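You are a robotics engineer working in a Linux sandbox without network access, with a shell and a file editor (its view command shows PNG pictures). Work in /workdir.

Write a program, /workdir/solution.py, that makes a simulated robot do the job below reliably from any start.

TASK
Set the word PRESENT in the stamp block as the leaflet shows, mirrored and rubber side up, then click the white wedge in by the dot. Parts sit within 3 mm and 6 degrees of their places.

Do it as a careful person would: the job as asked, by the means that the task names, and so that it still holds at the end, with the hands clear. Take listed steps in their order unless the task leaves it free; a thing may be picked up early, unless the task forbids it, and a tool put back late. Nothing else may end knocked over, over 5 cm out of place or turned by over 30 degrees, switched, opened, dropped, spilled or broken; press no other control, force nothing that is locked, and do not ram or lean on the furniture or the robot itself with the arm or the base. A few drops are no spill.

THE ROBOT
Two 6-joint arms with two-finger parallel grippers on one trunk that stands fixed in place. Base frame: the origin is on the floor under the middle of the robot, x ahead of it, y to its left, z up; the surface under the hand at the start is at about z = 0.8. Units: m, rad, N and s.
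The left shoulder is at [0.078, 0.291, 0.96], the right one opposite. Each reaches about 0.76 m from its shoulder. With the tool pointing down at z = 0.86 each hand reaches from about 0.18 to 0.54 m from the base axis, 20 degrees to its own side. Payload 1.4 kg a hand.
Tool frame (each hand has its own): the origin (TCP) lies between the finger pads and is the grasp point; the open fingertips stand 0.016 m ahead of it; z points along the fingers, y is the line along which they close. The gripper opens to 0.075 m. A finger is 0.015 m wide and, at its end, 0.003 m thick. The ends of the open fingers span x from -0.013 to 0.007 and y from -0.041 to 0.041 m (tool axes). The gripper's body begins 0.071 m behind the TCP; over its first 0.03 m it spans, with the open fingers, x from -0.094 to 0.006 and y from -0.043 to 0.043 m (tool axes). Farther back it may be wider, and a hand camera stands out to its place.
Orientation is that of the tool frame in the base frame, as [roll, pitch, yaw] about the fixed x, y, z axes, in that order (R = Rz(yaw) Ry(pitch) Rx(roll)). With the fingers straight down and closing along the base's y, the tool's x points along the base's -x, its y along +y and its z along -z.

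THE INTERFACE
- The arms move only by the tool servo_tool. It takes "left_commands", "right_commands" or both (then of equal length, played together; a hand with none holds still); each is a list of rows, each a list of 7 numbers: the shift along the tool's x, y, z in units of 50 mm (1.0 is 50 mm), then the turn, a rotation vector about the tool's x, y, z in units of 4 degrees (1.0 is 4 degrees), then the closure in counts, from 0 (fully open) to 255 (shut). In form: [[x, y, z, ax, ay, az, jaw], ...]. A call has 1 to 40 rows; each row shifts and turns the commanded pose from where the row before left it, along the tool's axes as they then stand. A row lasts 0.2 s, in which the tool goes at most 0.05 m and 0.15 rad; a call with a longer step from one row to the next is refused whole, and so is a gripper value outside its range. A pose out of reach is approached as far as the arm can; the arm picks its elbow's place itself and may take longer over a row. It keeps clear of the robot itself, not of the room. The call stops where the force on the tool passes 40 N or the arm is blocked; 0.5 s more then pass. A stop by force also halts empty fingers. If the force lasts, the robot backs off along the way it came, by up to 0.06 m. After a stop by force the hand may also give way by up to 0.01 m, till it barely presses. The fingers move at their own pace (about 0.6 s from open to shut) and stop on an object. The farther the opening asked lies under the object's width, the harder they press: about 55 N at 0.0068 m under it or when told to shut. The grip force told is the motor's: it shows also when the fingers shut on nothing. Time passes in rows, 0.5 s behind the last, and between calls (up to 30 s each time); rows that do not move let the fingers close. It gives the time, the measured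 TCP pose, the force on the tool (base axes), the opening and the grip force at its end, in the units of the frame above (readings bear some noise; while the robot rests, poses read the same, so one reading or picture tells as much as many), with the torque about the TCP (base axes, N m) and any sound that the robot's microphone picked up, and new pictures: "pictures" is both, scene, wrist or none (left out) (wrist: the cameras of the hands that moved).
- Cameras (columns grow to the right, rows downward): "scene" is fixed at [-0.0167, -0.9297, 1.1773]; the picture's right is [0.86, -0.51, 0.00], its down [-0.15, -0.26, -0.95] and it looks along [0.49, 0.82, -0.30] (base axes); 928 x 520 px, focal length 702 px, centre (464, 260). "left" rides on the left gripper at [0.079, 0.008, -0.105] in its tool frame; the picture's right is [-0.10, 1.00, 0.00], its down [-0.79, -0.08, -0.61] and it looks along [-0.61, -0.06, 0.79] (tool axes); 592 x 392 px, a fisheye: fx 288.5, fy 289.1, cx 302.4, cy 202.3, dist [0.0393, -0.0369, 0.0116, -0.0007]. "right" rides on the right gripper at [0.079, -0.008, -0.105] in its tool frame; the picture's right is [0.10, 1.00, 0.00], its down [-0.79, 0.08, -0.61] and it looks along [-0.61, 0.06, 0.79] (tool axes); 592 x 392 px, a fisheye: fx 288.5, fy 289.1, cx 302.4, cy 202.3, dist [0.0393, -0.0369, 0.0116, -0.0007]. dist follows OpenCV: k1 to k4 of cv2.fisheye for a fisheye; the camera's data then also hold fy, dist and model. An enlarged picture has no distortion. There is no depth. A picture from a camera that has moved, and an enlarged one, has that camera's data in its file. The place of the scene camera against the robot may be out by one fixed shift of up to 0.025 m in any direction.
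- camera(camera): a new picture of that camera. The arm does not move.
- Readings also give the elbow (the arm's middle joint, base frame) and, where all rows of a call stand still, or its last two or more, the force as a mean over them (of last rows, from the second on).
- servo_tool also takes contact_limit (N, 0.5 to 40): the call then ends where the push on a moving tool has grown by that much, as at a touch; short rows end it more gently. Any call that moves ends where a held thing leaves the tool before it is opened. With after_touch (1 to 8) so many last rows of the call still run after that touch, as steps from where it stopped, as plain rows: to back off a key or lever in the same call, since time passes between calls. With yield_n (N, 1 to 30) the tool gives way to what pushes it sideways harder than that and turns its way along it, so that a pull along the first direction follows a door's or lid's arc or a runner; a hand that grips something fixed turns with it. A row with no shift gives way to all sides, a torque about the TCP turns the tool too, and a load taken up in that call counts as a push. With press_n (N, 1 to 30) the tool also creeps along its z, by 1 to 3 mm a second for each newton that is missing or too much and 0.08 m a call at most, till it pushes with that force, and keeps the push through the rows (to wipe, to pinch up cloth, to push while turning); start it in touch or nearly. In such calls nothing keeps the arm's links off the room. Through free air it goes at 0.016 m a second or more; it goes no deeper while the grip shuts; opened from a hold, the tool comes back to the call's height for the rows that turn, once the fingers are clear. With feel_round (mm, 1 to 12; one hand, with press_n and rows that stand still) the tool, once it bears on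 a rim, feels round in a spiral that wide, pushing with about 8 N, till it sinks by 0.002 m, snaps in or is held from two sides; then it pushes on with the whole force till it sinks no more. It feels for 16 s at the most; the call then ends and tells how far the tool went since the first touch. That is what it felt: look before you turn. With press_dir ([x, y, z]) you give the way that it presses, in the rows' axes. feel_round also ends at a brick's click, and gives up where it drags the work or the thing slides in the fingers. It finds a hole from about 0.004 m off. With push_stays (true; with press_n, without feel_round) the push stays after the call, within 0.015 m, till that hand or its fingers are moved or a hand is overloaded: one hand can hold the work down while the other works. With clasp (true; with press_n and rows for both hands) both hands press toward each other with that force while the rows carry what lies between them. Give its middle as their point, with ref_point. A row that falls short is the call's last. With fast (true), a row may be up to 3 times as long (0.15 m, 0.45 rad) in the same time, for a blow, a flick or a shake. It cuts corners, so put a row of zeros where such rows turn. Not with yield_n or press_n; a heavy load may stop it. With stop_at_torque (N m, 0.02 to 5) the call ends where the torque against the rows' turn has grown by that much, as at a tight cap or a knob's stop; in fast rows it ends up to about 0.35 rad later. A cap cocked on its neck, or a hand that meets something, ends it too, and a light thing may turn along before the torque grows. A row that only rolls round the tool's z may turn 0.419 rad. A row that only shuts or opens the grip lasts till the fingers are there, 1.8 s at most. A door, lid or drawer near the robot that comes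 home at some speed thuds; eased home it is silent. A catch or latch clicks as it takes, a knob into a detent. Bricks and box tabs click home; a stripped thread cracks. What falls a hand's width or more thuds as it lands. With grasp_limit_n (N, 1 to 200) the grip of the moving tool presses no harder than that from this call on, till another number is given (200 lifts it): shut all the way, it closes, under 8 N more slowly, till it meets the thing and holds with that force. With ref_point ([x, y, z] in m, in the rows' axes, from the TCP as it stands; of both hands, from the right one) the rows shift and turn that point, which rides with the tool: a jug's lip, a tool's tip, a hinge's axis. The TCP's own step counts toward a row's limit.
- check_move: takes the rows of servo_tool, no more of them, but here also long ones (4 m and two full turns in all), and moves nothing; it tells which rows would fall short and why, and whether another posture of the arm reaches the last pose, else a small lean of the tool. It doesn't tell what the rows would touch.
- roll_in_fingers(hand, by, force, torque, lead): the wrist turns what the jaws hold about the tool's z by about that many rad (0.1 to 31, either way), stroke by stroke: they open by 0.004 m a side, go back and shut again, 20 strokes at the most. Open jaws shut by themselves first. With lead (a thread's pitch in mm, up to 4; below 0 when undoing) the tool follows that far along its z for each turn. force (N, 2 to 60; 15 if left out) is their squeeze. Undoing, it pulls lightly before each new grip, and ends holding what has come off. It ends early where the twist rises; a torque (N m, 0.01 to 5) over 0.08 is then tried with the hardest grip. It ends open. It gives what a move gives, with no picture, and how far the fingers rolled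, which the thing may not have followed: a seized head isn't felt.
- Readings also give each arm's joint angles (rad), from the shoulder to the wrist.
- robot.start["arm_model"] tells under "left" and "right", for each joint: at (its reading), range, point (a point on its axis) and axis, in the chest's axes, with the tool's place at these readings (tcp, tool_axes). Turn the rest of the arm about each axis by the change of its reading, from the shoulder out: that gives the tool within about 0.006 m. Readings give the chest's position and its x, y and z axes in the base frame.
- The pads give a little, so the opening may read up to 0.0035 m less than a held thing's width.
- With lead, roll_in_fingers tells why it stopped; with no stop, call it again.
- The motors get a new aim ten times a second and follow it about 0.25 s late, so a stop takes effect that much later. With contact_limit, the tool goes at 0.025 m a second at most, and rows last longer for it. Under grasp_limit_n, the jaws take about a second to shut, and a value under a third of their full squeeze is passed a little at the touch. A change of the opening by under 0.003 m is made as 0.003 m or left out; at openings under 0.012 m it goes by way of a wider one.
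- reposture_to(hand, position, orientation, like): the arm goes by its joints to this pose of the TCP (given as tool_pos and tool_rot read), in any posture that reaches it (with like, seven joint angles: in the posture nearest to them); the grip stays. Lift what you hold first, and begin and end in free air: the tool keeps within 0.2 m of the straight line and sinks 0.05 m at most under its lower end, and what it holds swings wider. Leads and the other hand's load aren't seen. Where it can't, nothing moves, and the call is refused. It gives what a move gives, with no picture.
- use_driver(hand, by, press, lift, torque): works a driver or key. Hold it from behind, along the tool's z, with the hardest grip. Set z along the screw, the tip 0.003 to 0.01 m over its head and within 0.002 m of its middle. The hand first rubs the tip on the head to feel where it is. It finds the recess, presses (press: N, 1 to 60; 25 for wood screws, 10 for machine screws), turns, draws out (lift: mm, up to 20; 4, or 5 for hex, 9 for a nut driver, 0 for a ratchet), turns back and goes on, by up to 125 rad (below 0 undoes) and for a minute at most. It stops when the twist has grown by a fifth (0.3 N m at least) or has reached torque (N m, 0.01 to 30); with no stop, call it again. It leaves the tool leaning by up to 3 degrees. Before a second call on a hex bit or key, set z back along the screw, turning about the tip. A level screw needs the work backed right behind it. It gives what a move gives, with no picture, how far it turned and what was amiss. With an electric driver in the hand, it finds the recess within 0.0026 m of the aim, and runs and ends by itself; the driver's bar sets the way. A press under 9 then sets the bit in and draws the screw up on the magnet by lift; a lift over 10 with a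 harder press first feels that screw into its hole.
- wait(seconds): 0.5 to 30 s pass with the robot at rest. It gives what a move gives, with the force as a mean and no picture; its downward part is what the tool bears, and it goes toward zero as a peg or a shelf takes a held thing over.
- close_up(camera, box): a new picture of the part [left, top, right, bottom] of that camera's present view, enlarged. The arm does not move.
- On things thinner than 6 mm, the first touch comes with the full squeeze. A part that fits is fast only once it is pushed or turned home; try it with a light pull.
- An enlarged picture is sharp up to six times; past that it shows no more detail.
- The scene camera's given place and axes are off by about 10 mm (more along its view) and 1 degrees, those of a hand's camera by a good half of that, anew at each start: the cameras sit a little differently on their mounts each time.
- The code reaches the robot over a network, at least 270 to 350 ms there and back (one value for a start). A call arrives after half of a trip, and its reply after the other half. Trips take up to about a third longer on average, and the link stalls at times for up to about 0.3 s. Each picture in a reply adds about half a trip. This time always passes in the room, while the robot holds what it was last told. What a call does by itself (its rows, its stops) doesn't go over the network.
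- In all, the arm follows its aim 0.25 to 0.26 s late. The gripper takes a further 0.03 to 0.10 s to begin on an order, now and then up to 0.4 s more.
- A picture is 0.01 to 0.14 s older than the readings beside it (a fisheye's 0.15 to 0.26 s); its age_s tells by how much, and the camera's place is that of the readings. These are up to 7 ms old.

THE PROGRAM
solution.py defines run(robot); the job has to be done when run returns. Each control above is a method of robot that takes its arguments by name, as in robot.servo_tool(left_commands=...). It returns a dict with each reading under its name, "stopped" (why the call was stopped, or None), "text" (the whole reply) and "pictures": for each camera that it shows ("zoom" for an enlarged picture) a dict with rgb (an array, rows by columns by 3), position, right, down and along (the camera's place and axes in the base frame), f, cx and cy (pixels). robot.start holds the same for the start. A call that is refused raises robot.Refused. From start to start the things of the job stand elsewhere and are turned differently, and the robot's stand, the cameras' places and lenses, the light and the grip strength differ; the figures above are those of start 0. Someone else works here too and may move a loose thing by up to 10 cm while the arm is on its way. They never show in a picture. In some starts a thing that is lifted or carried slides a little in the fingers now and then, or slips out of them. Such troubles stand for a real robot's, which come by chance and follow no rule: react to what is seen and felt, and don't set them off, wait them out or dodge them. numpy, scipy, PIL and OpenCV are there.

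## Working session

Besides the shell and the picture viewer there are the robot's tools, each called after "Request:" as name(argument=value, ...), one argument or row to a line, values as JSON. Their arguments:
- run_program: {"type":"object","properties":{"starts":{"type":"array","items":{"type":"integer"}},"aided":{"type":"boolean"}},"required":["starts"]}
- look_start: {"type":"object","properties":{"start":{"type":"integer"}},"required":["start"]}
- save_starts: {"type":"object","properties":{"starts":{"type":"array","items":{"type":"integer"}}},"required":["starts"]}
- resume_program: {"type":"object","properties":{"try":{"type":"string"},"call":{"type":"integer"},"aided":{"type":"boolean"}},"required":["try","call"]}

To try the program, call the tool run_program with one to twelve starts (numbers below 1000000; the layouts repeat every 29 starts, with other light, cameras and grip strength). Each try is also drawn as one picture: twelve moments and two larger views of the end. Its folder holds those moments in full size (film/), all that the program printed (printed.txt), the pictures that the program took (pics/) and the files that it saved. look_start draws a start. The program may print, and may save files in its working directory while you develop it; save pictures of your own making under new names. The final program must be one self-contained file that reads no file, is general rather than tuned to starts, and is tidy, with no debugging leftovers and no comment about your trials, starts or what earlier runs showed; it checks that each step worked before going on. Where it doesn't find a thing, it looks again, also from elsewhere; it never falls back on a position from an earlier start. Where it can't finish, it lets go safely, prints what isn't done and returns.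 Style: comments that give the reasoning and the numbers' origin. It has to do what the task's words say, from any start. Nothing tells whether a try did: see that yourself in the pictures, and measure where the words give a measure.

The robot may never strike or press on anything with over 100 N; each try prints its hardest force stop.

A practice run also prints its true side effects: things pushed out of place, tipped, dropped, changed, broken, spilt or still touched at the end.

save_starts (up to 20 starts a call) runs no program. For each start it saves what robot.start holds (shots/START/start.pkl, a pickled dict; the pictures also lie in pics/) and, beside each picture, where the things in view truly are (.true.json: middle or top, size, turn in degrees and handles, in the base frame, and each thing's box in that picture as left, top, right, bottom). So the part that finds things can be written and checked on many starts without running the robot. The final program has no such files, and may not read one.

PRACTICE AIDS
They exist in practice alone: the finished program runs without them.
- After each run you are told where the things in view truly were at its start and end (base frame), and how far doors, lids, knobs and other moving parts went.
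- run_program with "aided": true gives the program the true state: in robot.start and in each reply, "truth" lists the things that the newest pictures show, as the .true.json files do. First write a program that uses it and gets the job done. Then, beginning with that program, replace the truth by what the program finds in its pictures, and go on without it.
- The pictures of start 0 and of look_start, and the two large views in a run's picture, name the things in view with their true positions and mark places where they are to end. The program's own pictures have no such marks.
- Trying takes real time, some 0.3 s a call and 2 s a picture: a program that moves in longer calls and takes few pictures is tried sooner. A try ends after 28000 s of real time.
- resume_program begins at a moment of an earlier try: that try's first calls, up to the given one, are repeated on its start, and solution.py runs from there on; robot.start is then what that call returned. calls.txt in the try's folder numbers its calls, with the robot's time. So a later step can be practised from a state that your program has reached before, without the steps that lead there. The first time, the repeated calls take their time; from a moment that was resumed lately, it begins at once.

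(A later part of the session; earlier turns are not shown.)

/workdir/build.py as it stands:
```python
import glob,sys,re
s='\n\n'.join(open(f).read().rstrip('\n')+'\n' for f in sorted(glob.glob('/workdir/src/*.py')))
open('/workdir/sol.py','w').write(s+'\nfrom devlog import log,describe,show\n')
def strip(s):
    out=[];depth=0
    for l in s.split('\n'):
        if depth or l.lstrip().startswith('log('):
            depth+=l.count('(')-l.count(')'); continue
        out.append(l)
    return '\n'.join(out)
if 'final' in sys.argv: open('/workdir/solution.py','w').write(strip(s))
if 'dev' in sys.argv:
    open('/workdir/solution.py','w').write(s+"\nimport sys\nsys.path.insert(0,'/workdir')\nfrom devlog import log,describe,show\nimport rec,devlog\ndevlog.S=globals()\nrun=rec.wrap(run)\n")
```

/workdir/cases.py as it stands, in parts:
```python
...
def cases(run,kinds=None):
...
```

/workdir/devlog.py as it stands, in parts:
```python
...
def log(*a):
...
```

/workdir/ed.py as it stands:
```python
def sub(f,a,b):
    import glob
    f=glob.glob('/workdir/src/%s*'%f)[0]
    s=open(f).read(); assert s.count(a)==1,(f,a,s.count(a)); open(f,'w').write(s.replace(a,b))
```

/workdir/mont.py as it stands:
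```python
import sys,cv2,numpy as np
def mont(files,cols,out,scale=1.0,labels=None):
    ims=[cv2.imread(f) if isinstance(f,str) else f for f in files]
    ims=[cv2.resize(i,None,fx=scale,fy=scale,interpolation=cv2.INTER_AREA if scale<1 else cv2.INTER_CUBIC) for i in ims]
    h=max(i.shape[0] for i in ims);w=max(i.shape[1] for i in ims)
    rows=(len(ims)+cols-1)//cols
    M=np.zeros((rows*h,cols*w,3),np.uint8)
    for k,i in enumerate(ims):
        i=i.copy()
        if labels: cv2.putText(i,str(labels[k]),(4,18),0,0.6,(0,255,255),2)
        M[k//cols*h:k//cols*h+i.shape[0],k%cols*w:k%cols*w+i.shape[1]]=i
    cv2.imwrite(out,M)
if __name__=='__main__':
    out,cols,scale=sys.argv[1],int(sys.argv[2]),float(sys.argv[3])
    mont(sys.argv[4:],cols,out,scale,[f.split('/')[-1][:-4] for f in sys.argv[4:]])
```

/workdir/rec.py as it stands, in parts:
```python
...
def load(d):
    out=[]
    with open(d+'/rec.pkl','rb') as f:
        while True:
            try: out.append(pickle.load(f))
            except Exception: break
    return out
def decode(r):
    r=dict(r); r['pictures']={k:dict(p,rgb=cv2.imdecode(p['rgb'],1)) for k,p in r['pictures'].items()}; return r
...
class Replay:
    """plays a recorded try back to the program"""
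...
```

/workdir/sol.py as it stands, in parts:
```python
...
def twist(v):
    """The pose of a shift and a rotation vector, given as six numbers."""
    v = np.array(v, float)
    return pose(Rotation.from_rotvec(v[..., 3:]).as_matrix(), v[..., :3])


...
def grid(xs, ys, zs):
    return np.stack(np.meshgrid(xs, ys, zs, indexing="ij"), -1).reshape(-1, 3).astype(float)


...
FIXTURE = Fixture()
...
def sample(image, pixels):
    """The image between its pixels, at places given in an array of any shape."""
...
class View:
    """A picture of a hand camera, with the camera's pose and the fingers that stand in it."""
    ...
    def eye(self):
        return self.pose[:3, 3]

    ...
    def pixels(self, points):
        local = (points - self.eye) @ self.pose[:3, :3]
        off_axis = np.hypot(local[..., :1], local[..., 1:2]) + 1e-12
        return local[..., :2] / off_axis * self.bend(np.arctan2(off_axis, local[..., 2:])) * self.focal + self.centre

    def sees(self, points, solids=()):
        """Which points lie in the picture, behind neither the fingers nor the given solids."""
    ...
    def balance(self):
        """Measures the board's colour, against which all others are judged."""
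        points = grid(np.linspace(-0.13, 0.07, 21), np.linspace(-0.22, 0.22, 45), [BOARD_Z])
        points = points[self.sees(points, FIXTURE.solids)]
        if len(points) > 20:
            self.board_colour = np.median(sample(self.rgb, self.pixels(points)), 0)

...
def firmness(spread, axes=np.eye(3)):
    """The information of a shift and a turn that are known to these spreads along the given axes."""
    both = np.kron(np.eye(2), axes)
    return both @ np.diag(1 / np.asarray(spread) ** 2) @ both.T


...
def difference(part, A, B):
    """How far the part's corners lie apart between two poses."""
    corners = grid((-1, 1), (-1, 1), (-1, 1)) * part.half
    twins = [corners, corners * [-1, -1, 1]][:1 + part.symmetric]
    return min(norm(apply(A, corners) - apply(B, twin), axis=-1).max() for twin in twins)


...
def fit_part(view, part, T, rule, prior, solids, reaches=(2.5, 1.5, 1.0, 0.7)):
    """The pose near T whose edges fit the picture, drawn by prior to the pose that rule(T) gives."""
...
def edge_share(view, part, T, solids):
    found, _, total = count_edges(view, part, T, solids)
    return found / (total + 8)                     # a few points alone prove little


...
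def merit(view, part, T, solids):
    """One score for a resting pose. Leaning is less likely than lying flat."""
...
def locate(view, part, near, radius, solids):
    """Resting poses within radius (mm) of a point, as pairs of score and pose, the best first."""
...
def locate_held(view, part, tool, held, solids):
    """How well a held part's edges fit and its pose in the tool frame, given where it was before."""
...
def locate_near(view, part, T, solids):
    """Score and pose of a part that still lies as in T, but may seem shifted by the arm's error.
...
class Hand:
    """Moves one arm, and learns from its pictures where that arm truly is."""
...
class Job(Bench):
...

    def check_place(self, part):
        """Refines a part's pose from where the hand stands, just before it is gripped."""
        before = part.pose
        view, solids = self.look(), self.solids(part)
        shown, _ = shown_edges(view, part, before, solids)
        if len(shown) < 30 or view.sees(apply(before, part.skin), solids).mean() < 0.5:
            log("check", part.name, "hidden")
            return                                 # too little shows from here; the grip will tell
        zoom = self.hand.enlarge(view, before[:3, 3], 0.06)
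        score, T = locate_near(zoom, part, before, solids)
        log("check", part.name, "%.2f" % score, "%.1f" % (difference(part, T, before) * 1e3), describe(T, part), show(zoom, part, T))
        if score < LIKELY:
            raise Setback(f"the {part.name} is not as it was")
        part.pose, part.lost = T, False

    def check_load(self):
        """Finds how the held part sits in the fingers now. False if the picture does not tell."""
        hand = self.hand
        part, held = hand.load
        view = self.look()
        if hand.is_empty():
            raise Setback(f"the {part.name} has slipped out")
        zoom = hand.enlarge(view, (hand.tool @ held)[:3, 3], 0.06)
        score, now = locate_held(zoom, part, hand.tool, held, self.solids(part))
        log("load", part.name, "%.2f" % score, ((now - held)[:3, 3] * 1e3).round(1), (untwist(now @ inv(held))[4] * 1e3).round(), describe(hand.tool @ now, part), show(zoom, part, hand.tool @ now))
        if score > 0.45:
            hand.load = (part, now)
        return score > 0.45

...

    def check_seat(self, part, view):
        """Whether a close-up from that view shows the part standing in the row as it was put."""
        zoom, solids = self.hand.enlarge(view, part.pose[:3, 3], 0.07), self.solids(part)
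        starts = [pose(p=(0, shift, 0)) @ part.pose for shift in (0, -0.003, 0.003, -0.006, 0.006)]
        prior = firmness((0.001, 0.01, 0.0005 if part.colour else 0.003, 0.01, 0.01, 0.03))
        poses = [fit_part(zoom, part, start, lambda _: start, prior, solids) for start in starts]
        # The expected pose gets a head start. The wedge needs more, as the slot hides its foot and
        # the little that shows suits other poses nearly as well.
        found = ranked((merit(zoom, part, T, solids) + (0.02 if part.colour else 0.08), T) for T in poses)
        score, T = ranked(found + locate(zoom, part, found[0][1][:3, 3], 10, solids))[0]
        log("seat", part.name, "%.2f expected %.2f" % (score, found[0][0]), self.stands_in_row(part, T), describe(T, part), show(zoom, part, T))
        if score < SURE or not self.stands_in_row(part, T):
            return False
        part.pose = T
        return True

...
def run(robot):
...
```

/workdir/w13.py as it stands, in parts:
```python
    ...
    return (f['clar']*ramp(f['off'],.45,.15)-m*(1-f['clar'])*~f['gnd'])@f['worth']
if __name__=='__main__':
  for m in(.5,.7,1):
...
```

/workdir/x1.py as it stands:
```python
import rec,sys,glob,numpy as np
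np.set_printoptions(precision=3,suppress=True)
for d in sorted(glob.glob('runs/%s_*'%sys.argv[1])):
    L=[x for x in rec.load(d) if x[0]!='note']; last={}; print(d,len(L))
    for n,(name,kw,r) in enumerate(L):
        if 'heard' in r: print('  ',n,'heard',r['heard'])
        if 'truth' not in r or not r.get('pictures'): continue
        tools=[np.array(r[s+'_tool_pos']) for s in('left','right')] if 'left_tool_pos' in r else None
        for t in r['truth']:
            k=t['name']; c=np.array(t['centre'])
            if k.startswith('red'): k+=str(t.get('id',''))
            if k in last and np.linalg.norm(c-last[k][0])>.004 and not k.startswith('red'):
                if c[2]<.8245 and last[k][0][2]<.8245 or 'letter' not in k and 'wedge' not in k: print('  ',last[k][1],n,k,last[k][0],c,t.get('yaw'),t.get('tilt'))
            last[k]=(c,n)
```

View /workdir/m1.png

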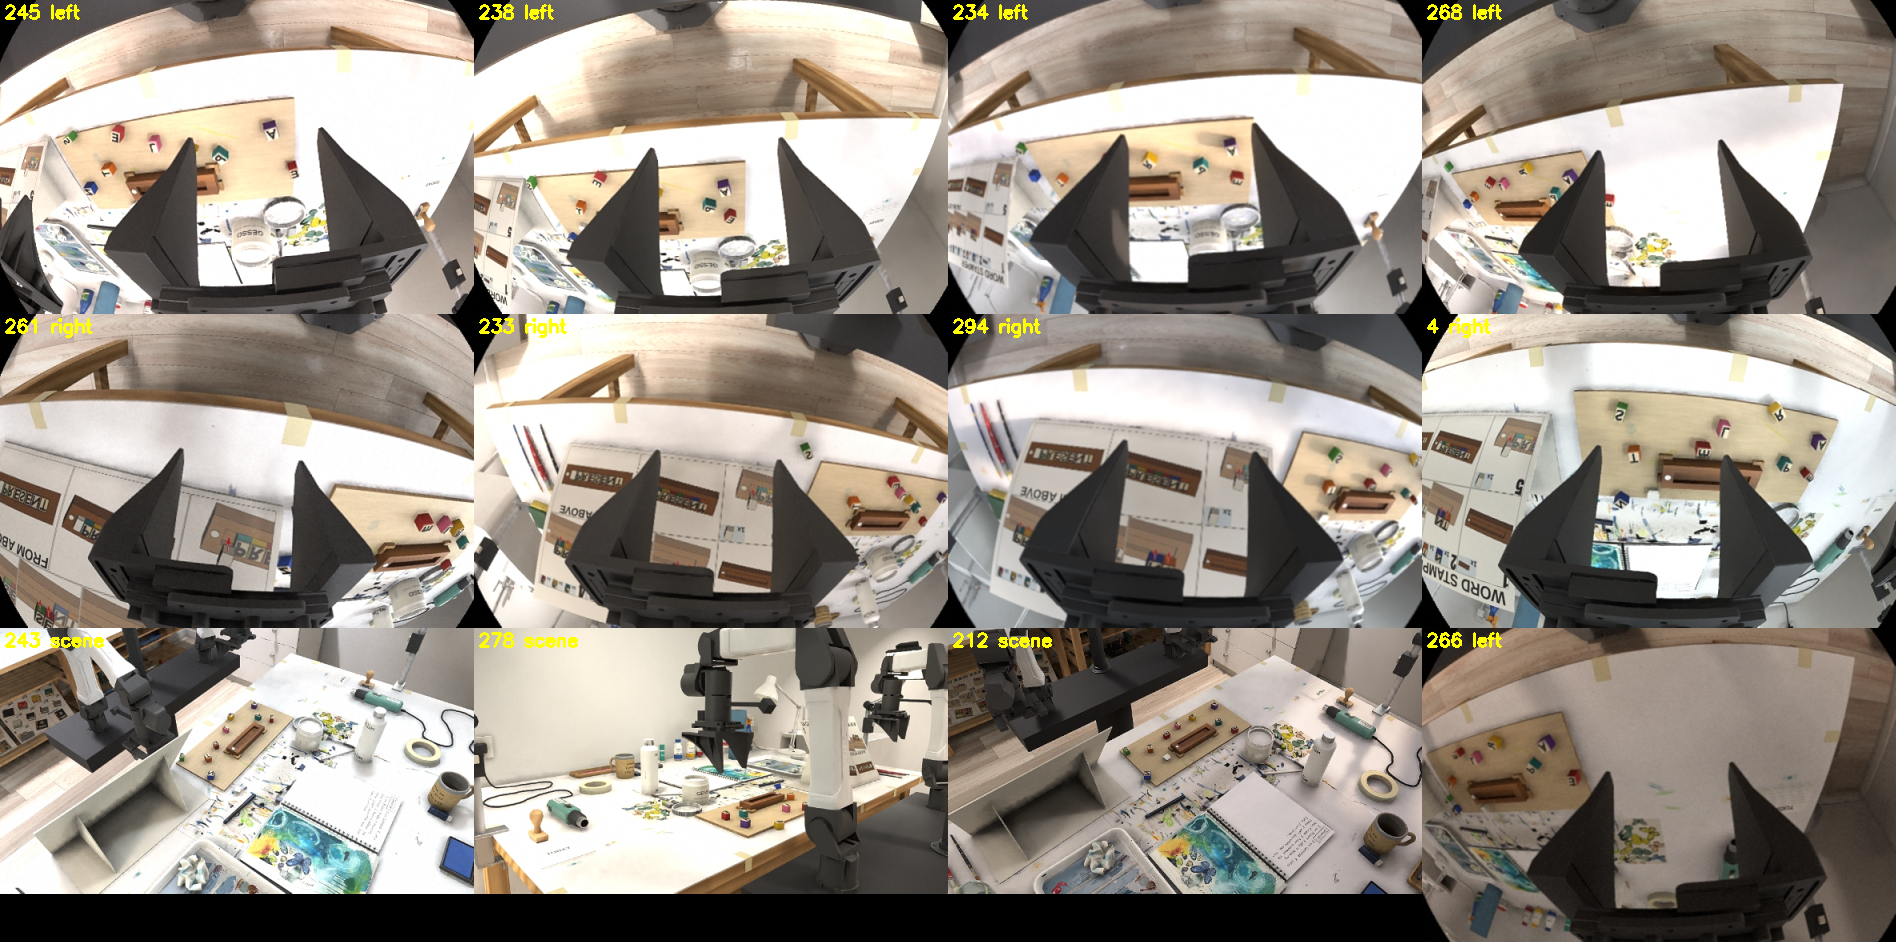

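```bash
cd /workdir && python3 - <<'E'
from mont import mont
import cv2,numpy as np
a=cv2.imread('runs/017_start113/pics/015_left.png')[90:270,180:540]
b=cv2.imread('shots/212/pics/000_left.png')[120:300,40:400]
c=cv2.imread('runs/017_start113/pics/010_right.png')[150:330,232:592]
d=cv2.imread('shots/212/pics/000_right.png')[130:310,232:592]
mont([a,b,c,d],2,'m1.png',2.6)
E
cat rec.py devlog.py rp.py | head -190
```

```text
"""dev wrapper: logs every call+reply (pictures by file reference) and redirects prints to log.txt"""
import pickle,sys,os,glob,time,numpy as np,cv2,traceback
NOW=[0,0.]; TRUE={}; LIMIT=[1500]
STD=('stopped','text','t','truth','pictures','taken')
def note(r):
    if 'truth' in r and r.get('pictures'):
        TRUE['all']=r['truth']
        for t in r['truth']:
            if t['name']=='stamp block': TRUE['B']=(np.array(t['centre'])+[0,0,.012],t['yaw'])
    odd={k:v for k,v in r.items() if k not in STD and not k.startswith(('left_','right_','chest','head pan','stops so')) and 'times; it' not in k and 'joints allow' not in k}
    if odd or r.get('stopped'): print('[%d] ODD'%NOW[0],r.get('stopped'),odd)
class Rec:
    def __init__(s,robot):
        s._r=robot; s.start=robot.start; s.Refused=robot.Refused; s._f=open('rec.pkl','wb'); s._n=0; s.n=0
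        s._dump('start',{},robot.start)
    def _dump(s,name,kw,r):
        r=dict(r); pics={}
        for k,p in r.get('pictures',{}).items():
            p=dict(p); p['rgb']=cv2.imencode('.png',p['rgb'],[cv2.IMWRITE_PNG_COMPRESSION,1])[1]; pics[k]=p
        r['pictures']=pics
        pickle.dump((name,kw,r),s._f); s._f.flush()
    def note(s,**kw): pickle.dump(('note',kw,{'pictures':{}}),s._f)
    def __getattr__(s,name):
        f=getattr(s._r,name)
        def g(**kw):
            s.n+=1
            try: r=f(**kw)
            except s.Refused as e:
                s._dump(name,kw,{'refused':str(e)}); print('REFUSED',name,e); raise
            NOW[0]=s.n; NOW[1]=r.get('t',NOW[1]); s._dump(name,kw,r); note(r)
            if NOW[1]>LIMIT[0]: raise RuntimeError('dev time limit')
            return r
        return g
def load(d):
    out=[]
    with open(d+'/rec.pkl','rb') as f:
        while True:
            try: out.append(pickle.load(f))
            except Exception: break
    return out
def decode(r):
    r=dict(r); r['pictures']={k:dict(p,rgb=cv2.imdecode(p['rgb'],1)) for k,p in r['pictures'].items()}; return r
def wrap(fn):
    def run(robot):
        out=sys.stdout; sys.stdout=open('log.txt','w',buffering=1); t=time.time(); c=time.process_time()
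        try: fn(Rec(robot))
        except Exception: traceback.print_exc(file=sys.stdout); print(traceback.format_exc()[-600:],file=out)
        finally:
            print('real %.0f s, cpu %.0f s, %d MB'%(time.time()-t,time.process_time()-c,__import__('resource').getrusage(0).ru_maxrss/1e3)); sys.stdout.close(); sys.stdout=out
            print(''.join(open('log.txt').readlines()[-2:])[-300:])
    return run

class Replay:
    """plays a recorded try back to the program"""
    class Refused(Exception): pass
    class End(BaseException): pass
    def __init__(s,d,stop=10**9):
        s.L=[x for x in load(d) if x[0]!='note']; s.start=decode(s.L[0][2]); s.n=0; s.stop=stop
    def __getattr__(s,name):
        def g(**kw):
            s.n+=1
            if s.n>=len(s.L) or s.n>s.stop: raise s.End('end')
            n,k,r=s.L[s.n]
            if n!=name: raise s.End('diverged at %d: %s for %s'%(s.n,name,n))
            if 'refused' in r: raise s.Refused(r['refused'])
            NOW[0]=s.n; NOW[1]=r.get('t',NOW[1]); note(r); return decode(r)
        return g
import numpy as np,cv2,os,rec
np.set_printoptions(precision=3,suppress=True,linewidth=200)
S=None; N=[0]; QUIET=[False]; DIR=['dbg']
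def sol():
    if S: return S
    import sol; return vars(sol)
def log(*a):
    if a==('RECOVER',): a+=(__import__('sys').exc_info()[1],)
    if a[0]=='SETBACK' and type(a[1]).__name__!='Setback': a+=('BUG',__import__('traceback').format_exc())
    if not QUIET[0]: print('[%d %.0f]'%(rec.NOW[0],rec.NOW[1]),*a)
    if S and a[0] in('SETBACK','RECOVER','inspect','destination','press','check','load'):
        import sys,pickle; J=sys._getframe(1).f_locals['self']
        hs=[{k:v for k,v in vars(h).items() if k not in('robot','load','reply')} for h in J.hands]
        d=dict(hands=hs,load=[h.load and (J.parts.index(h.load[0]),h.load[1]) for h in J.hands],cur=J.hands.index(J.hand),leaflet=J.leaflet,
               parts=[{k:getattr(p,k) for k in('pose','lost','detail','seated')} for p in J.parts],true=dict(rec.TRUE),n=rec.NOW[0],kind=a[0])
        os.makedirs(DIR[0],exist_ok=True)
        with open(DIR[0]+'/states.pkl','ab') as f: pickle.dump(d,f)
def describe(T,part=None):
    yaw,tilt=np.degrees(np.arctan2(T[1,0],T[0,0])),np.degrees(np.arccos(T[2,2].clip(-1,1)))
    s='(%.1f %.1f %.1f) yaw %.0f tilt %.0f'%(*(T[:3,3]*1e3),yaw,tilt)
    if part is not None and rec.TRUE.get('B') is not None:
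        B,by=rec.TRUE['B']; a=np.radians(-90-by); R=np.array([[np.cos(a),-np.sin(a),0],[np.sin(a),np.cos(a),0],[0,0,1]])
        tt=[(R@(np.array(t['centre'])-B),t) for t in rec.TRUE['all'] if t['name'].startswith(part.colour+' letter' if part.colour else 'locking')]
        if tt:
            c,t=min(tt,key=lambda p:np.linalg.norm(p[0]-T[:3,3])); s+=' ERR %s dyaw %.0f ttilt %d'%(((T[:3,3]-c)*1e3).round(1),(yaw-t['yaw']-np.degrees(a)+180)%360-180,t['tilt'])
    return s
def show(V,part,T,size=.028,px=280):
    if QUIET[0]: return ''
    s=sol(); c=V.pixels(T[None,:3,3])[0]; r=V.scale(T[:3,3])*size*1e3; k=px/2/r
    im=cv2.warpAffine(V.rgb,np.array([[k,0,px/2-k*c[0]],[0,k,px/2-k*c[1]]]),(px,px),flags=cv2.INTER_CUBIC).clip(0,255).astype(np.uint8)[:,:,::-1].copy()
    for u in V.pixels(s['apply'](T,part.edges[s['shown_edges'](V,part,T,[])[0],:3])): cv2.circle(im,tuple(int(a*16) for a in (u-c)*k+px/2),16,(255,0,255),-1,cv2.LINE_AA,4)
    F=s['FIXTURE']; P=F.edges[np.isin(F.names,('slot','rim')),:3]
    for u in V.pixels(P[V.sees(P,F.solids)]): cv2.circle(im,tuple(int(a*16) for a in np.clip((u-c)*k+px/2,-99,999)),14,(0,255,0),-1,cv2.LINE_AA,4)
    os.makedirs(DIR[0],exist_ok=True)
    import sys,pickle; fr=sys._getframe(1); J=fr.f_locals.get('self')
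    with open(DIR[0]+'/cases.pkl','ab') as f: pickle.dump(dict(n=rec.NOW[0],kind=fr.f_code.co_name,name=part.name,colour=part.colour,T=T,pose=V.pose,fingers=V.fingers,board=V.board_colour,tool=J.hand.tool,side=J.hand.side,held=J.hand.load and J.hand.load[1],prior=part.pose,solids=J.solids(part),base=J.hand.base),f)
    cv2.imwrite('%s/%04d.jpg'%(DIR[0],rec.NOW[0]),im); return ''
# replay a recorded run with the current code, to see where it diverges
import sys,rec,devlog,sol,time
devlog.QUIET[0]=True
R=rec.Replay('runs/'+sys.argv[1]); t=time.time()
try: sol.run(R); print('ended at',R.n,len(R.L))
except R.End as e: print(sys.argv[1],e,len(R.L))
print(time.time()-t)
```

View /workdir/m1.png

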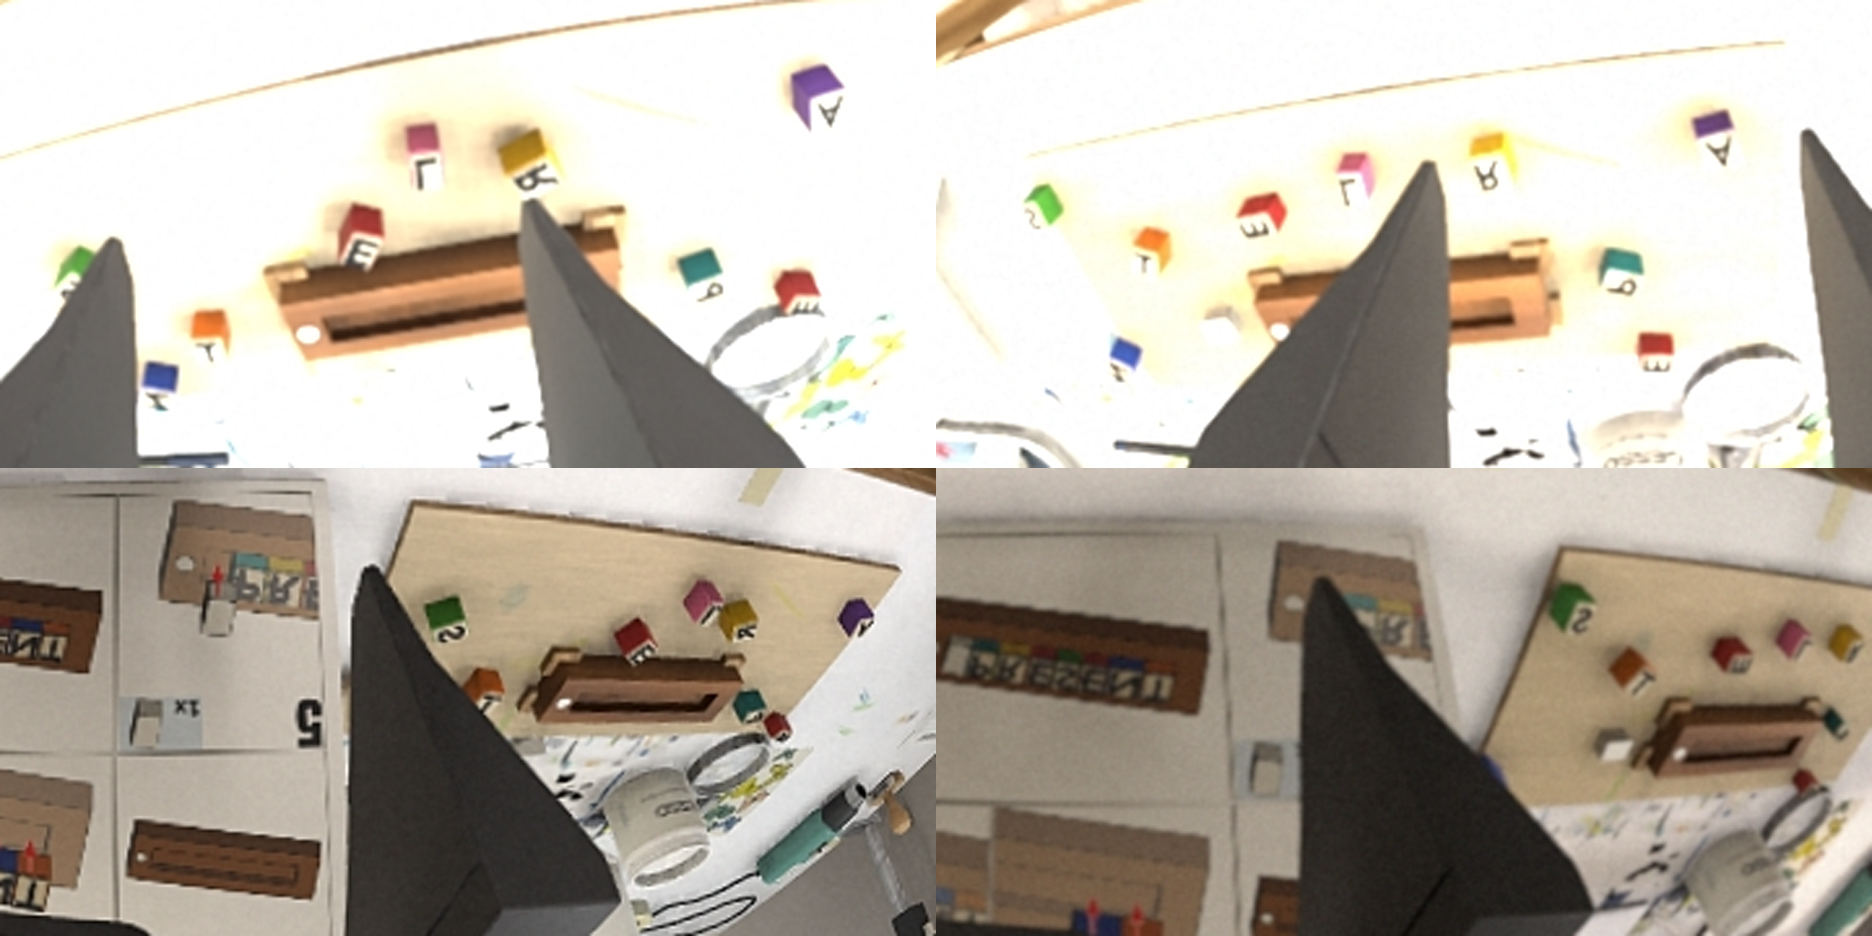

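```bash
cd /workdir && sed -n 60,166p src/2_things.py; cat cases.py wl.py
```

```text
                  "dot": outline(dot, 0.01),
                  "board": outline(rectangle(BOARD_X, BOARD_Y, BOARD_Z, BOARD_MID), 0.008),
                  "board foot": outline(rectangle(BOARD_X, BOARD_Y, TABLE_Z + 0.0018, BOARD_MID), 0.012)}
        self.edges = np.vstack(list(groups.values()))
        self.names = np.concatenate([[name] * len(edges) for name, edges in groups.items()])
        self.short = np.abs(self.edges[:, 3]) > 0.5             # those across the slot
        self.solids = [solid(grid((BOARD_MID - BOARD_X, BOARD_MID + BOARD_X), (-BOARD_Y, BOARD_Y),
                                  (TABLE_Z, BOARD_Z)))]
        for s in (1, -1):
            self.solids += [solid(grid((s * SLOT_X, s * BLOCK_X), (-BLOCK_Y, BLOCK_Y), (BOARD_Z, 0))),
                            solid(grid((-BLOCK_X, BLOCK_X), (s * SLOT_Y, s * BLOCK_Y), (BOARD_Z, 0)))]
            self.solids += [solid(grid((s * 0.008, s * CLEAT_X), (t * SLOT_Y, t * CLEAT_Y), (BOARD_Z, CLEAT_Z)))
                            for t in (1, -1)]


FIXTURE = Fixture()
BODY, OUTSIDE, PLATE, RUBBER = range(4)           # what a spot of a picture may show
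CORNER, PLATE_FOOT, LETTER_FOOT, LETTER_TOP = range(4)             # kinds of edges
BODY_TOP, PLATE_TOP = 0.0088, 0.0105              # of a stamp, from its middle


class Part:
    """A stamp or the wedge. Its frame: x along its width, y up the letter, z to the rubber side."""

    def __init__(self, name, colour, width):
        self.name, self.colour = name, colour
        self.pose = None                          # where it was last seen; None once it is lifted
        self.lost = True                          # it is neither there nor in a hand
        self.detail = 0                           # pixels to the millimetre in the picture that gave the pose
        self.seated = False
        self.tried = []                           # hands and tool orientations that failed to take it
        self.sought = []                          # from where it has been looked for
        self.symmetric = name in ("N", "wedge")   # alike after a half turn about z
        a, b = width / 2, PART_Y
        if colour:    # a body with a chamfered foot, then a pale plate, then the rubber letter
            c, top, taper, inset = 0.012, BODY_TOP, 0.0012, 0.0012
        else:         # the wedge tapers on all sides toward its foot
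            c, top, taper, inset = 0.01025, 0.01025, 0.0045, 0.003
        self.half = np.array([a, b, c])
        rings = [rectangle(a - inset, b - inset, -c), rectangle(a, b, taper - c), rectangle(a, b, top)]
        plate = [rectangle(a - 0.001, b - 0.001, z) for z in (BODY_TOP, PLATE_TOP)] * bool(colour)
        self.pieces = [solid(np.vstack(piece)) for piece in (rings, plate) if piece]
        self.solid = solid(np.vstack(rings + plate))
        loops = [np.array([pair.split(",") for pair in loop.split()], np.float32) * 1e-4
                 for loop in GLYPHS.get(name, [])]

        # Points on its edges, each with its kind and the normals of the two faces that meet there.
        edges = [outline(ring, 0.002) for ring in rings]
        edges += [segment(p, q, 0.002) for low, high in zip(rings, rings[1:]) for p, q in zip(low, high)]
        edges, body = np.vstack(edges), self.pieces[0]
        self.skin = np.vstack([edges[:, :3], rectangle(a * 0.6, b * 0.7, c)])
        groups = [(edges, CORNER, body[np.argsort(-(edges[:, :3] @ body[:, :3].T + body[:, 3]))[:, :2], :3])]
        raised = [(ring, PLATE_FOOT) for ring in plate[:1]]
        for k, loop in enumerate(loops):          # anticlockwise, but a hole clockwise
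            loop = loop if (cv2.contourArea(loop * 1e3, True) > 0) == (k == 0) else loop[::-1]
            for z, kind in ((PLATE_TOP, LETTER_FOOT), (c, LETTER_TOP)):
                raised.append((np.c_[loop, np.full(len(loop), z)], kind))
        for ring, kind in raised:
            edges = outline(ring, 0.002)
            groups.append((edges, kind, np.stack(np.broadcast_arrays(np.cross(edges[:, 3:], UP), UP), 1)))
        self.edges = np.vstack([edges for edges, _, _ in groups])
        self.kinds = np.concatenate([[kind] * len(edges) for edges, kind, _ in groups])
        self.faces = np.vstack([faces for _, _, faces in groups])

        # Spots on its faces: place, normal and what they show.
        spread = np.linspace(-0.75, 0.75, 4)
        heights = (top + taper - c) / 2 + spread * (top - taper + c) / 2
        spots = [(grid(spread * (a - inset), spread * (b - inset), [-c]), -UP, BODY)]
        for s in (1, -1):
            spots += [(grid([s * a], spread * b, heights), (s, 0, 0), BODY),
                      (grid(spread * a, [s * b], heights), (0, s, 0), BODY)]
            if colour:
                spots += [(grid([s * (a - 0.001)], spread * b, [0.0098]), (s, 0, 0), PLATE),
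                          (grid(spread * a, [s * (b - 0.001)], [0.0098]), (0, s, 0), PLATE)]
        if not colour:
            spots.append((grid(spread * a, spread * b, [top]), UP, BODY))
        if loops:
            points = grid(np.linspace(0.0018 - a, a - 0.0018, 9), np.linspace(0.0018 - b, b - 0.0018, 12), [0])
            inside = np.array([[cv2.pointPolygonTest(loop * 1e3, (x * 1e3, y * 1e3), True) for loop in loops]
                               for x, y, _ in points])             # in mm
            inside = (inside * ([1] + [-1] * (len(loops) - 1))).min(1)
            spots += [(points[inside > 0.3] + c * UP, UP, RUBBER), (points[inside < -0.5] + 0.011 * UP, UP, PLATE)]
        self.spots = np.vstack([points for points, _, _ in spots])
        self.normals = np.vstack([np.tile(normal, (len(points), 1)) for points, normal, _ in spots])
        self.shows = np.concatenate([[shows] * len(points) for points, _, shows in spots])

    @property
    def on_block(self):
        return self.pose is not None and not self.lost and ground(self.pose[:3, 3]) > CLEAT_Z

    def settled(self, T):
        """The pose raised or lowered until the part rests on what is under it."""
        points = apply(T, self.skin * 0.999)
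        T = T.copy()
        T[..., 2, 3] += (ground(points) - points[..., 2]).max(-1)
        return T


def finger_solids(opening):
    """The gripper as far as it shows in its own camera (tool frame)."""
    # Sections of a finger: z, front x, back x, thickness.
    sections = [(0.016, 0.006, -0.006, 0.003), (-0.012, 0.007, -0.027, 0.008), (-0.062, 0.008, -0.07, 0.027)]
    solids = [solid(grid((-0.094, 0.008), (-0.06, 0.06), (-0.1, -0.058)))]
    for s, pair in product((1, -1), zip(sections, sections[1:])):
        solids.append(solid([[x, s * y, z] for z, front, back, thick in pair for x in (front, back)
                             for y in (opening / 2, opening / 2 + thick)]))
    return solids
import pickle,rec,numpy as np,os,data
import sol
from sol import *
PARTS={c:Part(n,c,w) for n,c,w in WORD+SPARES}
def cases(run,kinds=None):
    d='/workdir/runs/'+run; L=rec.load(d); f=open(d+('/dbg2' if os.path.exists(d+'/dbg2') else '/dbg')+'/cases.pkl','rb'); B=data.block(int(run.split('start')[1]))
    while True:
        try: c=pickle.load(f)
        except EOFError: return
        for k in range(c['n'],max(0,c['n']-3),-1):
            bl=[t for t in L[k][2].get('truth',[]) if t['name']=='stamp block']
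            if bl: B=np.array(bl[0]['centre'])+[0,0,.012]; break
        if kinds and c['kind'] not in kinds: continue
        r=rec.decode(L[c['n']][2]); V=View(list(r['pictures'].values())[0],c['pose'],c['fingers']); V.board_colour=c['board']
        tt=[t for t in r.get('truth',[]) if t['name'].startswith(c['colour']+' letter' if c['colour'] else 'locking')]
        tt=[dict(t,c=np.array(t['centre'])-B) for t in tt]; c['truth']=min(tt,key=lambda t:norm(t['c']-c['T'][:3,3]),default=None)
        c['view']=V; c['part']=PARTS[c['colour']]; c['run']=run; yield c
import pickle,numpy as np
import sol
def stream(kinds=None):
    f=open('/workdir/wedges.pkl','rb')
    while True:
        try: c=pickle.load(f)
        except EOFError: return
        if kinds and c['kind'] not in kinds: continue
        if c['run']=='014_start12' and c['n']>330: continue
        c['view'].rgb=c['view'].rgb.astype(np.float32); c['id']='%s:%d'%(c['run'][1:].replace('_start','/'),c['n']); yield c
```

```bash
cd /workdir && cat > g1.py <<'E'
# replay runs, save every fixture view (picture index, pose, covariance, solids) for offline tests
import sys,rec,devlog,pickle,numpy as np,sol_017 as sol
devlog.QUIET[0]=True
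d='runs/'+sys.argv[1]
R=rec.Replay(d); out=[]
place=sol.Hand.place
def p(self,view,solids):
    e,c,pic=self.errors.copy(),self.covariance.copy(),self.pictured
    r=place(self,view,solids)
    out.append(dict(n=R.n,side=self.side,errors=e,cov=c,pictured=pic,joints=self.joints,base=self.base,mount=self.mount,opening=self.opening,
                    solids=solids,pose=view.pose,placed=view.placed,board=view.board_colour,tool=self.tool,fingers=view.fingers))
    return r
sol.Hand.place=p
try: sol.run(R); print('ended at',R.n,len(R.L))
except R.End as e: print(sys.argv[1],e,len(R.L))
pickle.dump(out,open(d+'/places.pkl','wb'))
E
(for s in 104 112 114 115 116 117; do python3 g1.py 017_start$s; done > /tmp/a.txt 2>&1 &) ; timeout 570 sh -c 'for s in 118 119 120 121 122; do python3 g1.py 017_start$s; done'; cat /tmp/a.txt
```

```text
[452] ODD None {'heard': 'snap'}
PRESENT is set, and the wedge has clicked in.
ended at 464 465
[454] ODD None {'heard': 'snap'}
PRESENT is set, and the wedge has clicked in.
ended at 466 467
[334] ODD None {'heard': 'snap'}
PRESENT is set, and the wedge has clicked in.
ended at 346 347
[329] ODD None {'heard': 'snap'}
PRESENT is set, and the wedge has clicked in.
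ended at 341 342
[407] ODD None {'heard': 'snap'}
PRESENT is set, and the wedge has clicked in.
ended at 419 420
[396] ODD None {'heard': 'snap'}
PRESENT is set, and the wedge has clicked in.
ended at 408 409
[350] ODD None {'heard': 'snap'}
PRESENT is set, and the wedge has clicked in.
ended at 362 363
[423] ODD None {'heard': 'snap'}
PRESENT is set, and the wedge has clicked in.
ended at 435 436
[373] ODD None {'heard': 'snap'}
PRESENT is set, and the wedge has clicked in.
ended at 385 386
[438] ODD None {'heard': 'snap'}
PRESENT is set, and the wedge has clicked in.
ended at 450 451
```

```bash
cd /workdir && grep -h "SETBACK\|BUG\|RECOVER\|gone\|SLID" runs/017_start*/log.txt -H | sed 's/runs.017_start//;s/.log.txt//' | cut -c1-150; python3 x1.py 017 | cut -c1-170 | head -60; cat > g2.py <<'E'
import glob,pickle,rec,numpy as np,sol
from sol import *
np.set_printoptions(precision=2,suppress=True,linewidth=200)
F=FIXTURE
top=np.vstack([grid((-0.018,0.018),np.linspace(-0.06,0.08,15),[0]),grid(np.linspace(-.01,.01,3),[0.078],[0])])
for d in sorted(glob.glob('runs/017_start*/places.pkl')):
    L=rec.load(d[:-11]); P=pickle.load(open(d,'rb'))
    for side in ('left','right'):
        rs=[]
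        for c in P:
            if c['side']!=side or not c['placed']: continue
            V=View(rec.decode(L[c['n']][2])['pictures'][side],c['pose'],c['fingers'])
            p=top[V.sees(top,c['solids'][1:][10:])]
            if len(p)<8: continue
            rs.append(np.r_[c['board'],c['board']/np.median(sample(V.rgb,V.pixels(p)),0)])
        if rs: print(d[9:17],side,len(rs),np.median(rs,0),np.std(np.log(np.array(rs)[:,3:]),0))
E
python3 g2.py
```

```text
112:[120 212]   place right share 0.89 roughSLID [ 3.   0.6 -0.4  1.  -1.   1.5]
112:[127 221]   place right share 0.90 roughSLID [-2.3  1.6  1.5 -1.4 -1.  -2.5]
114:[360 561] SETBACK the wedge does not go into the slot
115:[20 47]   gone T [-0.011 -0.154 -0.012]
117:[200 327]   gone E [-0.112 -0.08  -0.012]
117:[201 327] SETBACK the E is not as it was
117:[308 484] SETBACK the right arm stopped: stopped in row 28 (right hand): the held thing left the tool; the commanded pose is now the measured one
118:[94 168] SETBACK the hand no longer fits where it was to go
118:[382 625] SETBACK the grip on the wedge missed
119:[224 412]   gone S [-0.111 -0.139 -0.012]
119:[227 419]   gone S [-0.111 -0.139 -0.012]
120:[72 116]   place right share 0.87 roughSLID [-2.4 -0.3  0.4  0.1 -1.3  1.7]
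120:[152 249]   gone E [-0.015  0.2   -0.012]
121:[143 231]   gone E [-0.014  0.215 -0.011]
122:[192 333]   gone E [-0.012  0.198 -0.012]
122:[210 358]   place left share 0.94 roughSLID [ 4.8  4.  -2.4 10.6  8.2 -4.1]
122:[344 574] SETBACK the hand no longer fits where it was to go
runs/017_start104 409
   44 49 blue letter stamp [ 0.595 -0.265  0.816] [ 0.607 -0.279  0.81 ] 136.0 90
   396 heard snap
runs/017_start112 363
   350 heard snap
runs/017_start113 19
runs/017_start114 436
   423 heard snap
runs/017_start115 386
   17 20 orange letter stamp [ 0.493 -0.064  0.821] [ 0.451 -0.021  0.821] -95.0 0
   373 heard snap
runs/017_start116 451
   438 heard snap
runs/017_start117 373
   360 heard snap
runs/017_start118 465
   452 heard snap
runs/017_start119 467
   221 224 green letter stamp [ 0.394 -0.049  0.821] [ 0.436 -0.094  0.821] -150.0 0
   454 heard snap
runs/017_start120 347
   334 heard snap
runs/017_start121 342
   329 heard snap
runs/017_start122 420
   407 heard snap
start104 left 9 [182.02 153.45 116.74   1.95   2.48   2.9 ] [0.07 0.09 0.12]
start104 right 72 [171.69 142.83 107.95   1.8    2.12   2.13] [0.12 0.16 0.21]
start112 left 8 [162.61 141.75 108.59   1.64   2.02   2.28] [0.1  0.11 0.15]
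start112 right 70 [141.8  125.02  98.42   1.5    1.77   1.73] [0.15 0.19 0.29]
start114 left 2 [185.45 167.32 128.6    1.55   2.01   2.3 ] [0.04 0.03 0.01]
start114 right 74 [171.26 155.6  121.46   1.51   1.79   1.79] [0.14 0.16 0.19]
start115 left 60 [123.65 120.3  101.63   1.6    1.99   2.21] [0.13 0.14 0.16]
start115 right 15 [161.75 149.24 122.21   1.38   1.66   1.71] [0.06 0.06 0.08]
start116 left 50 [149.25 132.05 100.77   1.63   1.99   2.26] [0.12 0.12 0.14]
start116 right 40 [156.58 140.82 109.92   1.37   1.62   1.56] [0.12 0.17 0.24]
start118 left 13 [170.88 144.37 116.95   1.5    2.     2.35] [0.1  0.13 0.15]
start118 right 81 [138.06 121.08  96.26   1.43   1.71   1.69] [0.14 0.19 0.26]
start119 left 61 [124.6  111.25  88.42   1.64   2.02   2.2 ] [0.14 0.15 0.2 ]
start119 right 25 [172.08 148.73 117.53   1.35   1.65   1.68] [0.1  0.18 0.27]
start120 left 20 [170.35 152.2  120.77   1.6    2.05   2.4 ] [0.07 0.08 0.1 ]
start120 right 46 [162.46 142.94 115.46   1.6    1.83   1.85] [0.17 0.22 0.28]
start121 left 4 [127.55 109.03  82.4    1.48   1.96   2.38] [0.05 0.04 0.04]
start121 right 61 [151.38 123.77  92.4    1.61   1.91   1.99] [0.14 0.2  0.28]
start122 left 14 [150.45 130.65 102.15   1.74   2.22   2.62] [0.11 0.12 0.15]
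start122 right 59 [153.37 139.62 112.02   1.49   1.77   1.76] [0.1  0.11 0.16]
```

```bash
cd /workdir && python3 - <<'E'
from ed import sub
sub('2','''BOARD_CHROMA = np.array([0.095, 0.247])
''','''BOARD_COLOUR = np.array([160.0, 142.0, 112.0])    # in a picture of middling brightness and cast
BOARD_CHROMA = np.array([0.095, 0.247])
''')
sub('3','''        self.board_colour = np.array([160.0, 145.0, 118.0])        # until balance() has measured it
''','''        self.board_colour = BOARD_COLOUR          # until balance() has measured it
''')
sub('3','''            self.board_colour = np.median(sample(self.rgb, self.pixels(points)), 0)
''','''            colour = np.median(sample(self.rgb, self.pixels(points)), 0)
            # Overexposure cuts off its red first and its blue last, so the blue tells what is lost.
            whole = np.maximum(colour, BOARD_COLOUR * colour[2] / BOARD_COLOUR[2])
            self.board_colour = np.where(colour > CUT_OFF, whole, colour)
''')
sub('3','''NUDGES = twist(np.eye(6) * 1e-5)
''','''NUDGES = twist(np.eye(6) * 1e-5)
CUT_OFF = 248                                      # a brighter pixel may be overexposed: 255 less the grain
''')
E
python3 build.py; cat > g3.py <<'E'
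import sys,pickle,collections
from cases import *
np.set_printoptions(precision=2,suppress=True,linewidth=200)
def glared(V,level=268):
    g=level/V.board_colour[2]
    W=View(dict(rgb=(V.rgb*g).clip(0,254),f=V.focal[0],fy=V.focal[1],cx=V.centre[0],cy=V.centre[1]),V.pose,V.fingers)
    c=(V.board_colour*g).clip(0,254); W.board_colour=np.where(c>248,np.maximum(c,BOARD_COLOUR*c[2]/BOARD_COLOUR[2]),c)
    return W
if __name__=='__main__':
  res=collections.defaultdict(list)
  for run in sys.argv[1:]:
    for c in cases(run):
        V,part,T,S=c['view'],c['part'],c['T'],c['solids']; W=glared(V)
        k=c['kind']
        if k=='inspect':
            f=locate(W,part,T[:3,3],14,S); s,A=f[0]; s0=merit(V,part,T,S)
        elif k=='check_place':
            s,A=locate_near(W,part,c['prior'],S); s0=merit(V,part,T,S)
        elif k=='check_load':
            s,A=locate_held(W,part,c['tool'],c['held'],S); A=c['tool']@A; s0=edge_share(V,part,T,S)
        elif k=='check_seat':
            A=fit_part(W,part,T,lambda _:T,firmness((0.001, 0.01, 0.0005, 0.01, 0.01, 0.03)),S); s=merit(W,part,A,S); s0=merit(V,part,T,S)
        res[k,part.name].append((s0,s,difference(part,A,T)*1e3))
  for k,v in sorted(res.items()):
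    v=np.array(v); print(k,len(v),'score %.2f -> %.2f min %.2f | diff med %.1f max %.1f n>2: %d'%(v[:,0].mean(),v[:,1].mean(),v[:,1].min(),np.median(v[:,2]),v[:,2].max(),(v[:,2]>2).sum()))
E
timeout 570 python3 g3.py 017_start116 017_start119 017_start114 017_start120
```

```text
('check_load', 'E') 38 score 0.77 -> 0.73 min 0.39 | diff med 0.0 max 3.7 n>2: 1
('check_load', 'N') 22 score 0.79 -> 0.79 min 0.68 | diff med 0.1 max 1.1 n>2: 0
('check_load', 'P') 18 score 0.77 -> 0.78 min 0.61 | diff med 0.0 max 1.8 n>2: 0
('check_load', 'R') 16 score 0.83 -> 0.72 min 0.61 | diff med 0.1 max 0.3 n>2: 0
('check_load', 'S') 26 score 0.76 -> 0.76 min 0.49 | diff med 0.0 max 5.2 n>2: 2
('check_load', 'T') 18 score 0.81 -> 0.63 min 0.33 | diff med 0.2 max 2.1 n>2: 1
('check_load', 'wedge') 35 score 0.70 -> 0.62 min 0.30 | diff med 0.1 max 7.2 n>2: 8
('check_place', 'E') 22 score 0.87 -> 0.84 min 0.51 | diff med 0.1 max 0.9 n>2: 0
('check_place', 'N') 14 score 0.83 -> 0.82 min 0.55 | diff med 0.1 max 0.9 n>2: 0
('check_place', 'P') 10 score 0.86 -> 0.86 min 0.71 | diff med 0.1 max 0.2 n>2: 0
('check_place', 'R') 8 score 0.90 -> 0.82 min 0.72 | diff med 0.5 max 1.5 n>2: 0
('check_place', 'S') 18 score 0.83 -> 0.81 min 0.67 | diff med 0.1 max 0.4 n>2: 0
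('check_place', 'T') 10 score 0.86 -> 0.80 min 0.61 | diff med 0.4 max 1.0 n>2: 0
('check_place', 'wedge') 18 score 0.72 -> 0.52 min 0.30 | diff med 0.6 max 1.7 n>2: 0
('check_seat', 'E') 26 score 0.82 -> 0.79 min 0.59 | diff med 0.1 max 0.3 n>2: 0
('check_seat', 'N') 13 score 0.77 -> 0.74 min 0.58 | diff med 0.1 max 0.3 n>2: 0
('check_seat', 'P') 13 score 0.83 -> 0.82 min 0.64 | diff med 0.1 max 0.3 n>2: 0
('check_seat', 'R') 13 score 0.88 -> 0.84 min 0.75 | diff med 0.1 max 0.3 n>2: 0
('check_seat', 'S') 13 score 0.78 -> 0.76 min 0.64 | diff med 0.1 max 0.2 n>2: 0
('check_seat', 'T') 13 score 0.78 -> 0.60 min 0.47 | diff med 0.1 max 0.4 n>2: 0
('check_seat', 'wedge') 12 score 0.61 -> 0.58 min 0.50 | diff med 0.1 max 0.6 n>2: 0
('inspect', 'E') 13 score 0.79 -> 0.81 min 0.63 | diff med 0.1 max 28.0 n>2: 1
('inspect', 'N') 9 score 0.82 -> 0.70 min 0.42 | diff med 0.1 max 53.7 n>2: 1
('inspect', 'P') 5 score 0.84 -> 0.86 min 0.83 | diff med 0.1 max 0.1 n>2: 0
('inspect', 'R') 4 score 0.88 -> 0.81 min 0.71 | diff med 0.2 max 0.5 n>2: 0
('inspect', 'S') 29 score 0.73 -> 0.77 min 0.13 | diff med 0.1 max 31.2 n>2: 4
('inspect', 'T') 5 score 0.86 -> 0.85 min 0.77 | diff med 0.0 max 0.1 n>2: 0
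('inspect', 'wedge') 9 score 0.78 -> 0.57 min 0.39 | diff med 0.3 max 37.4 n>2: 1
```

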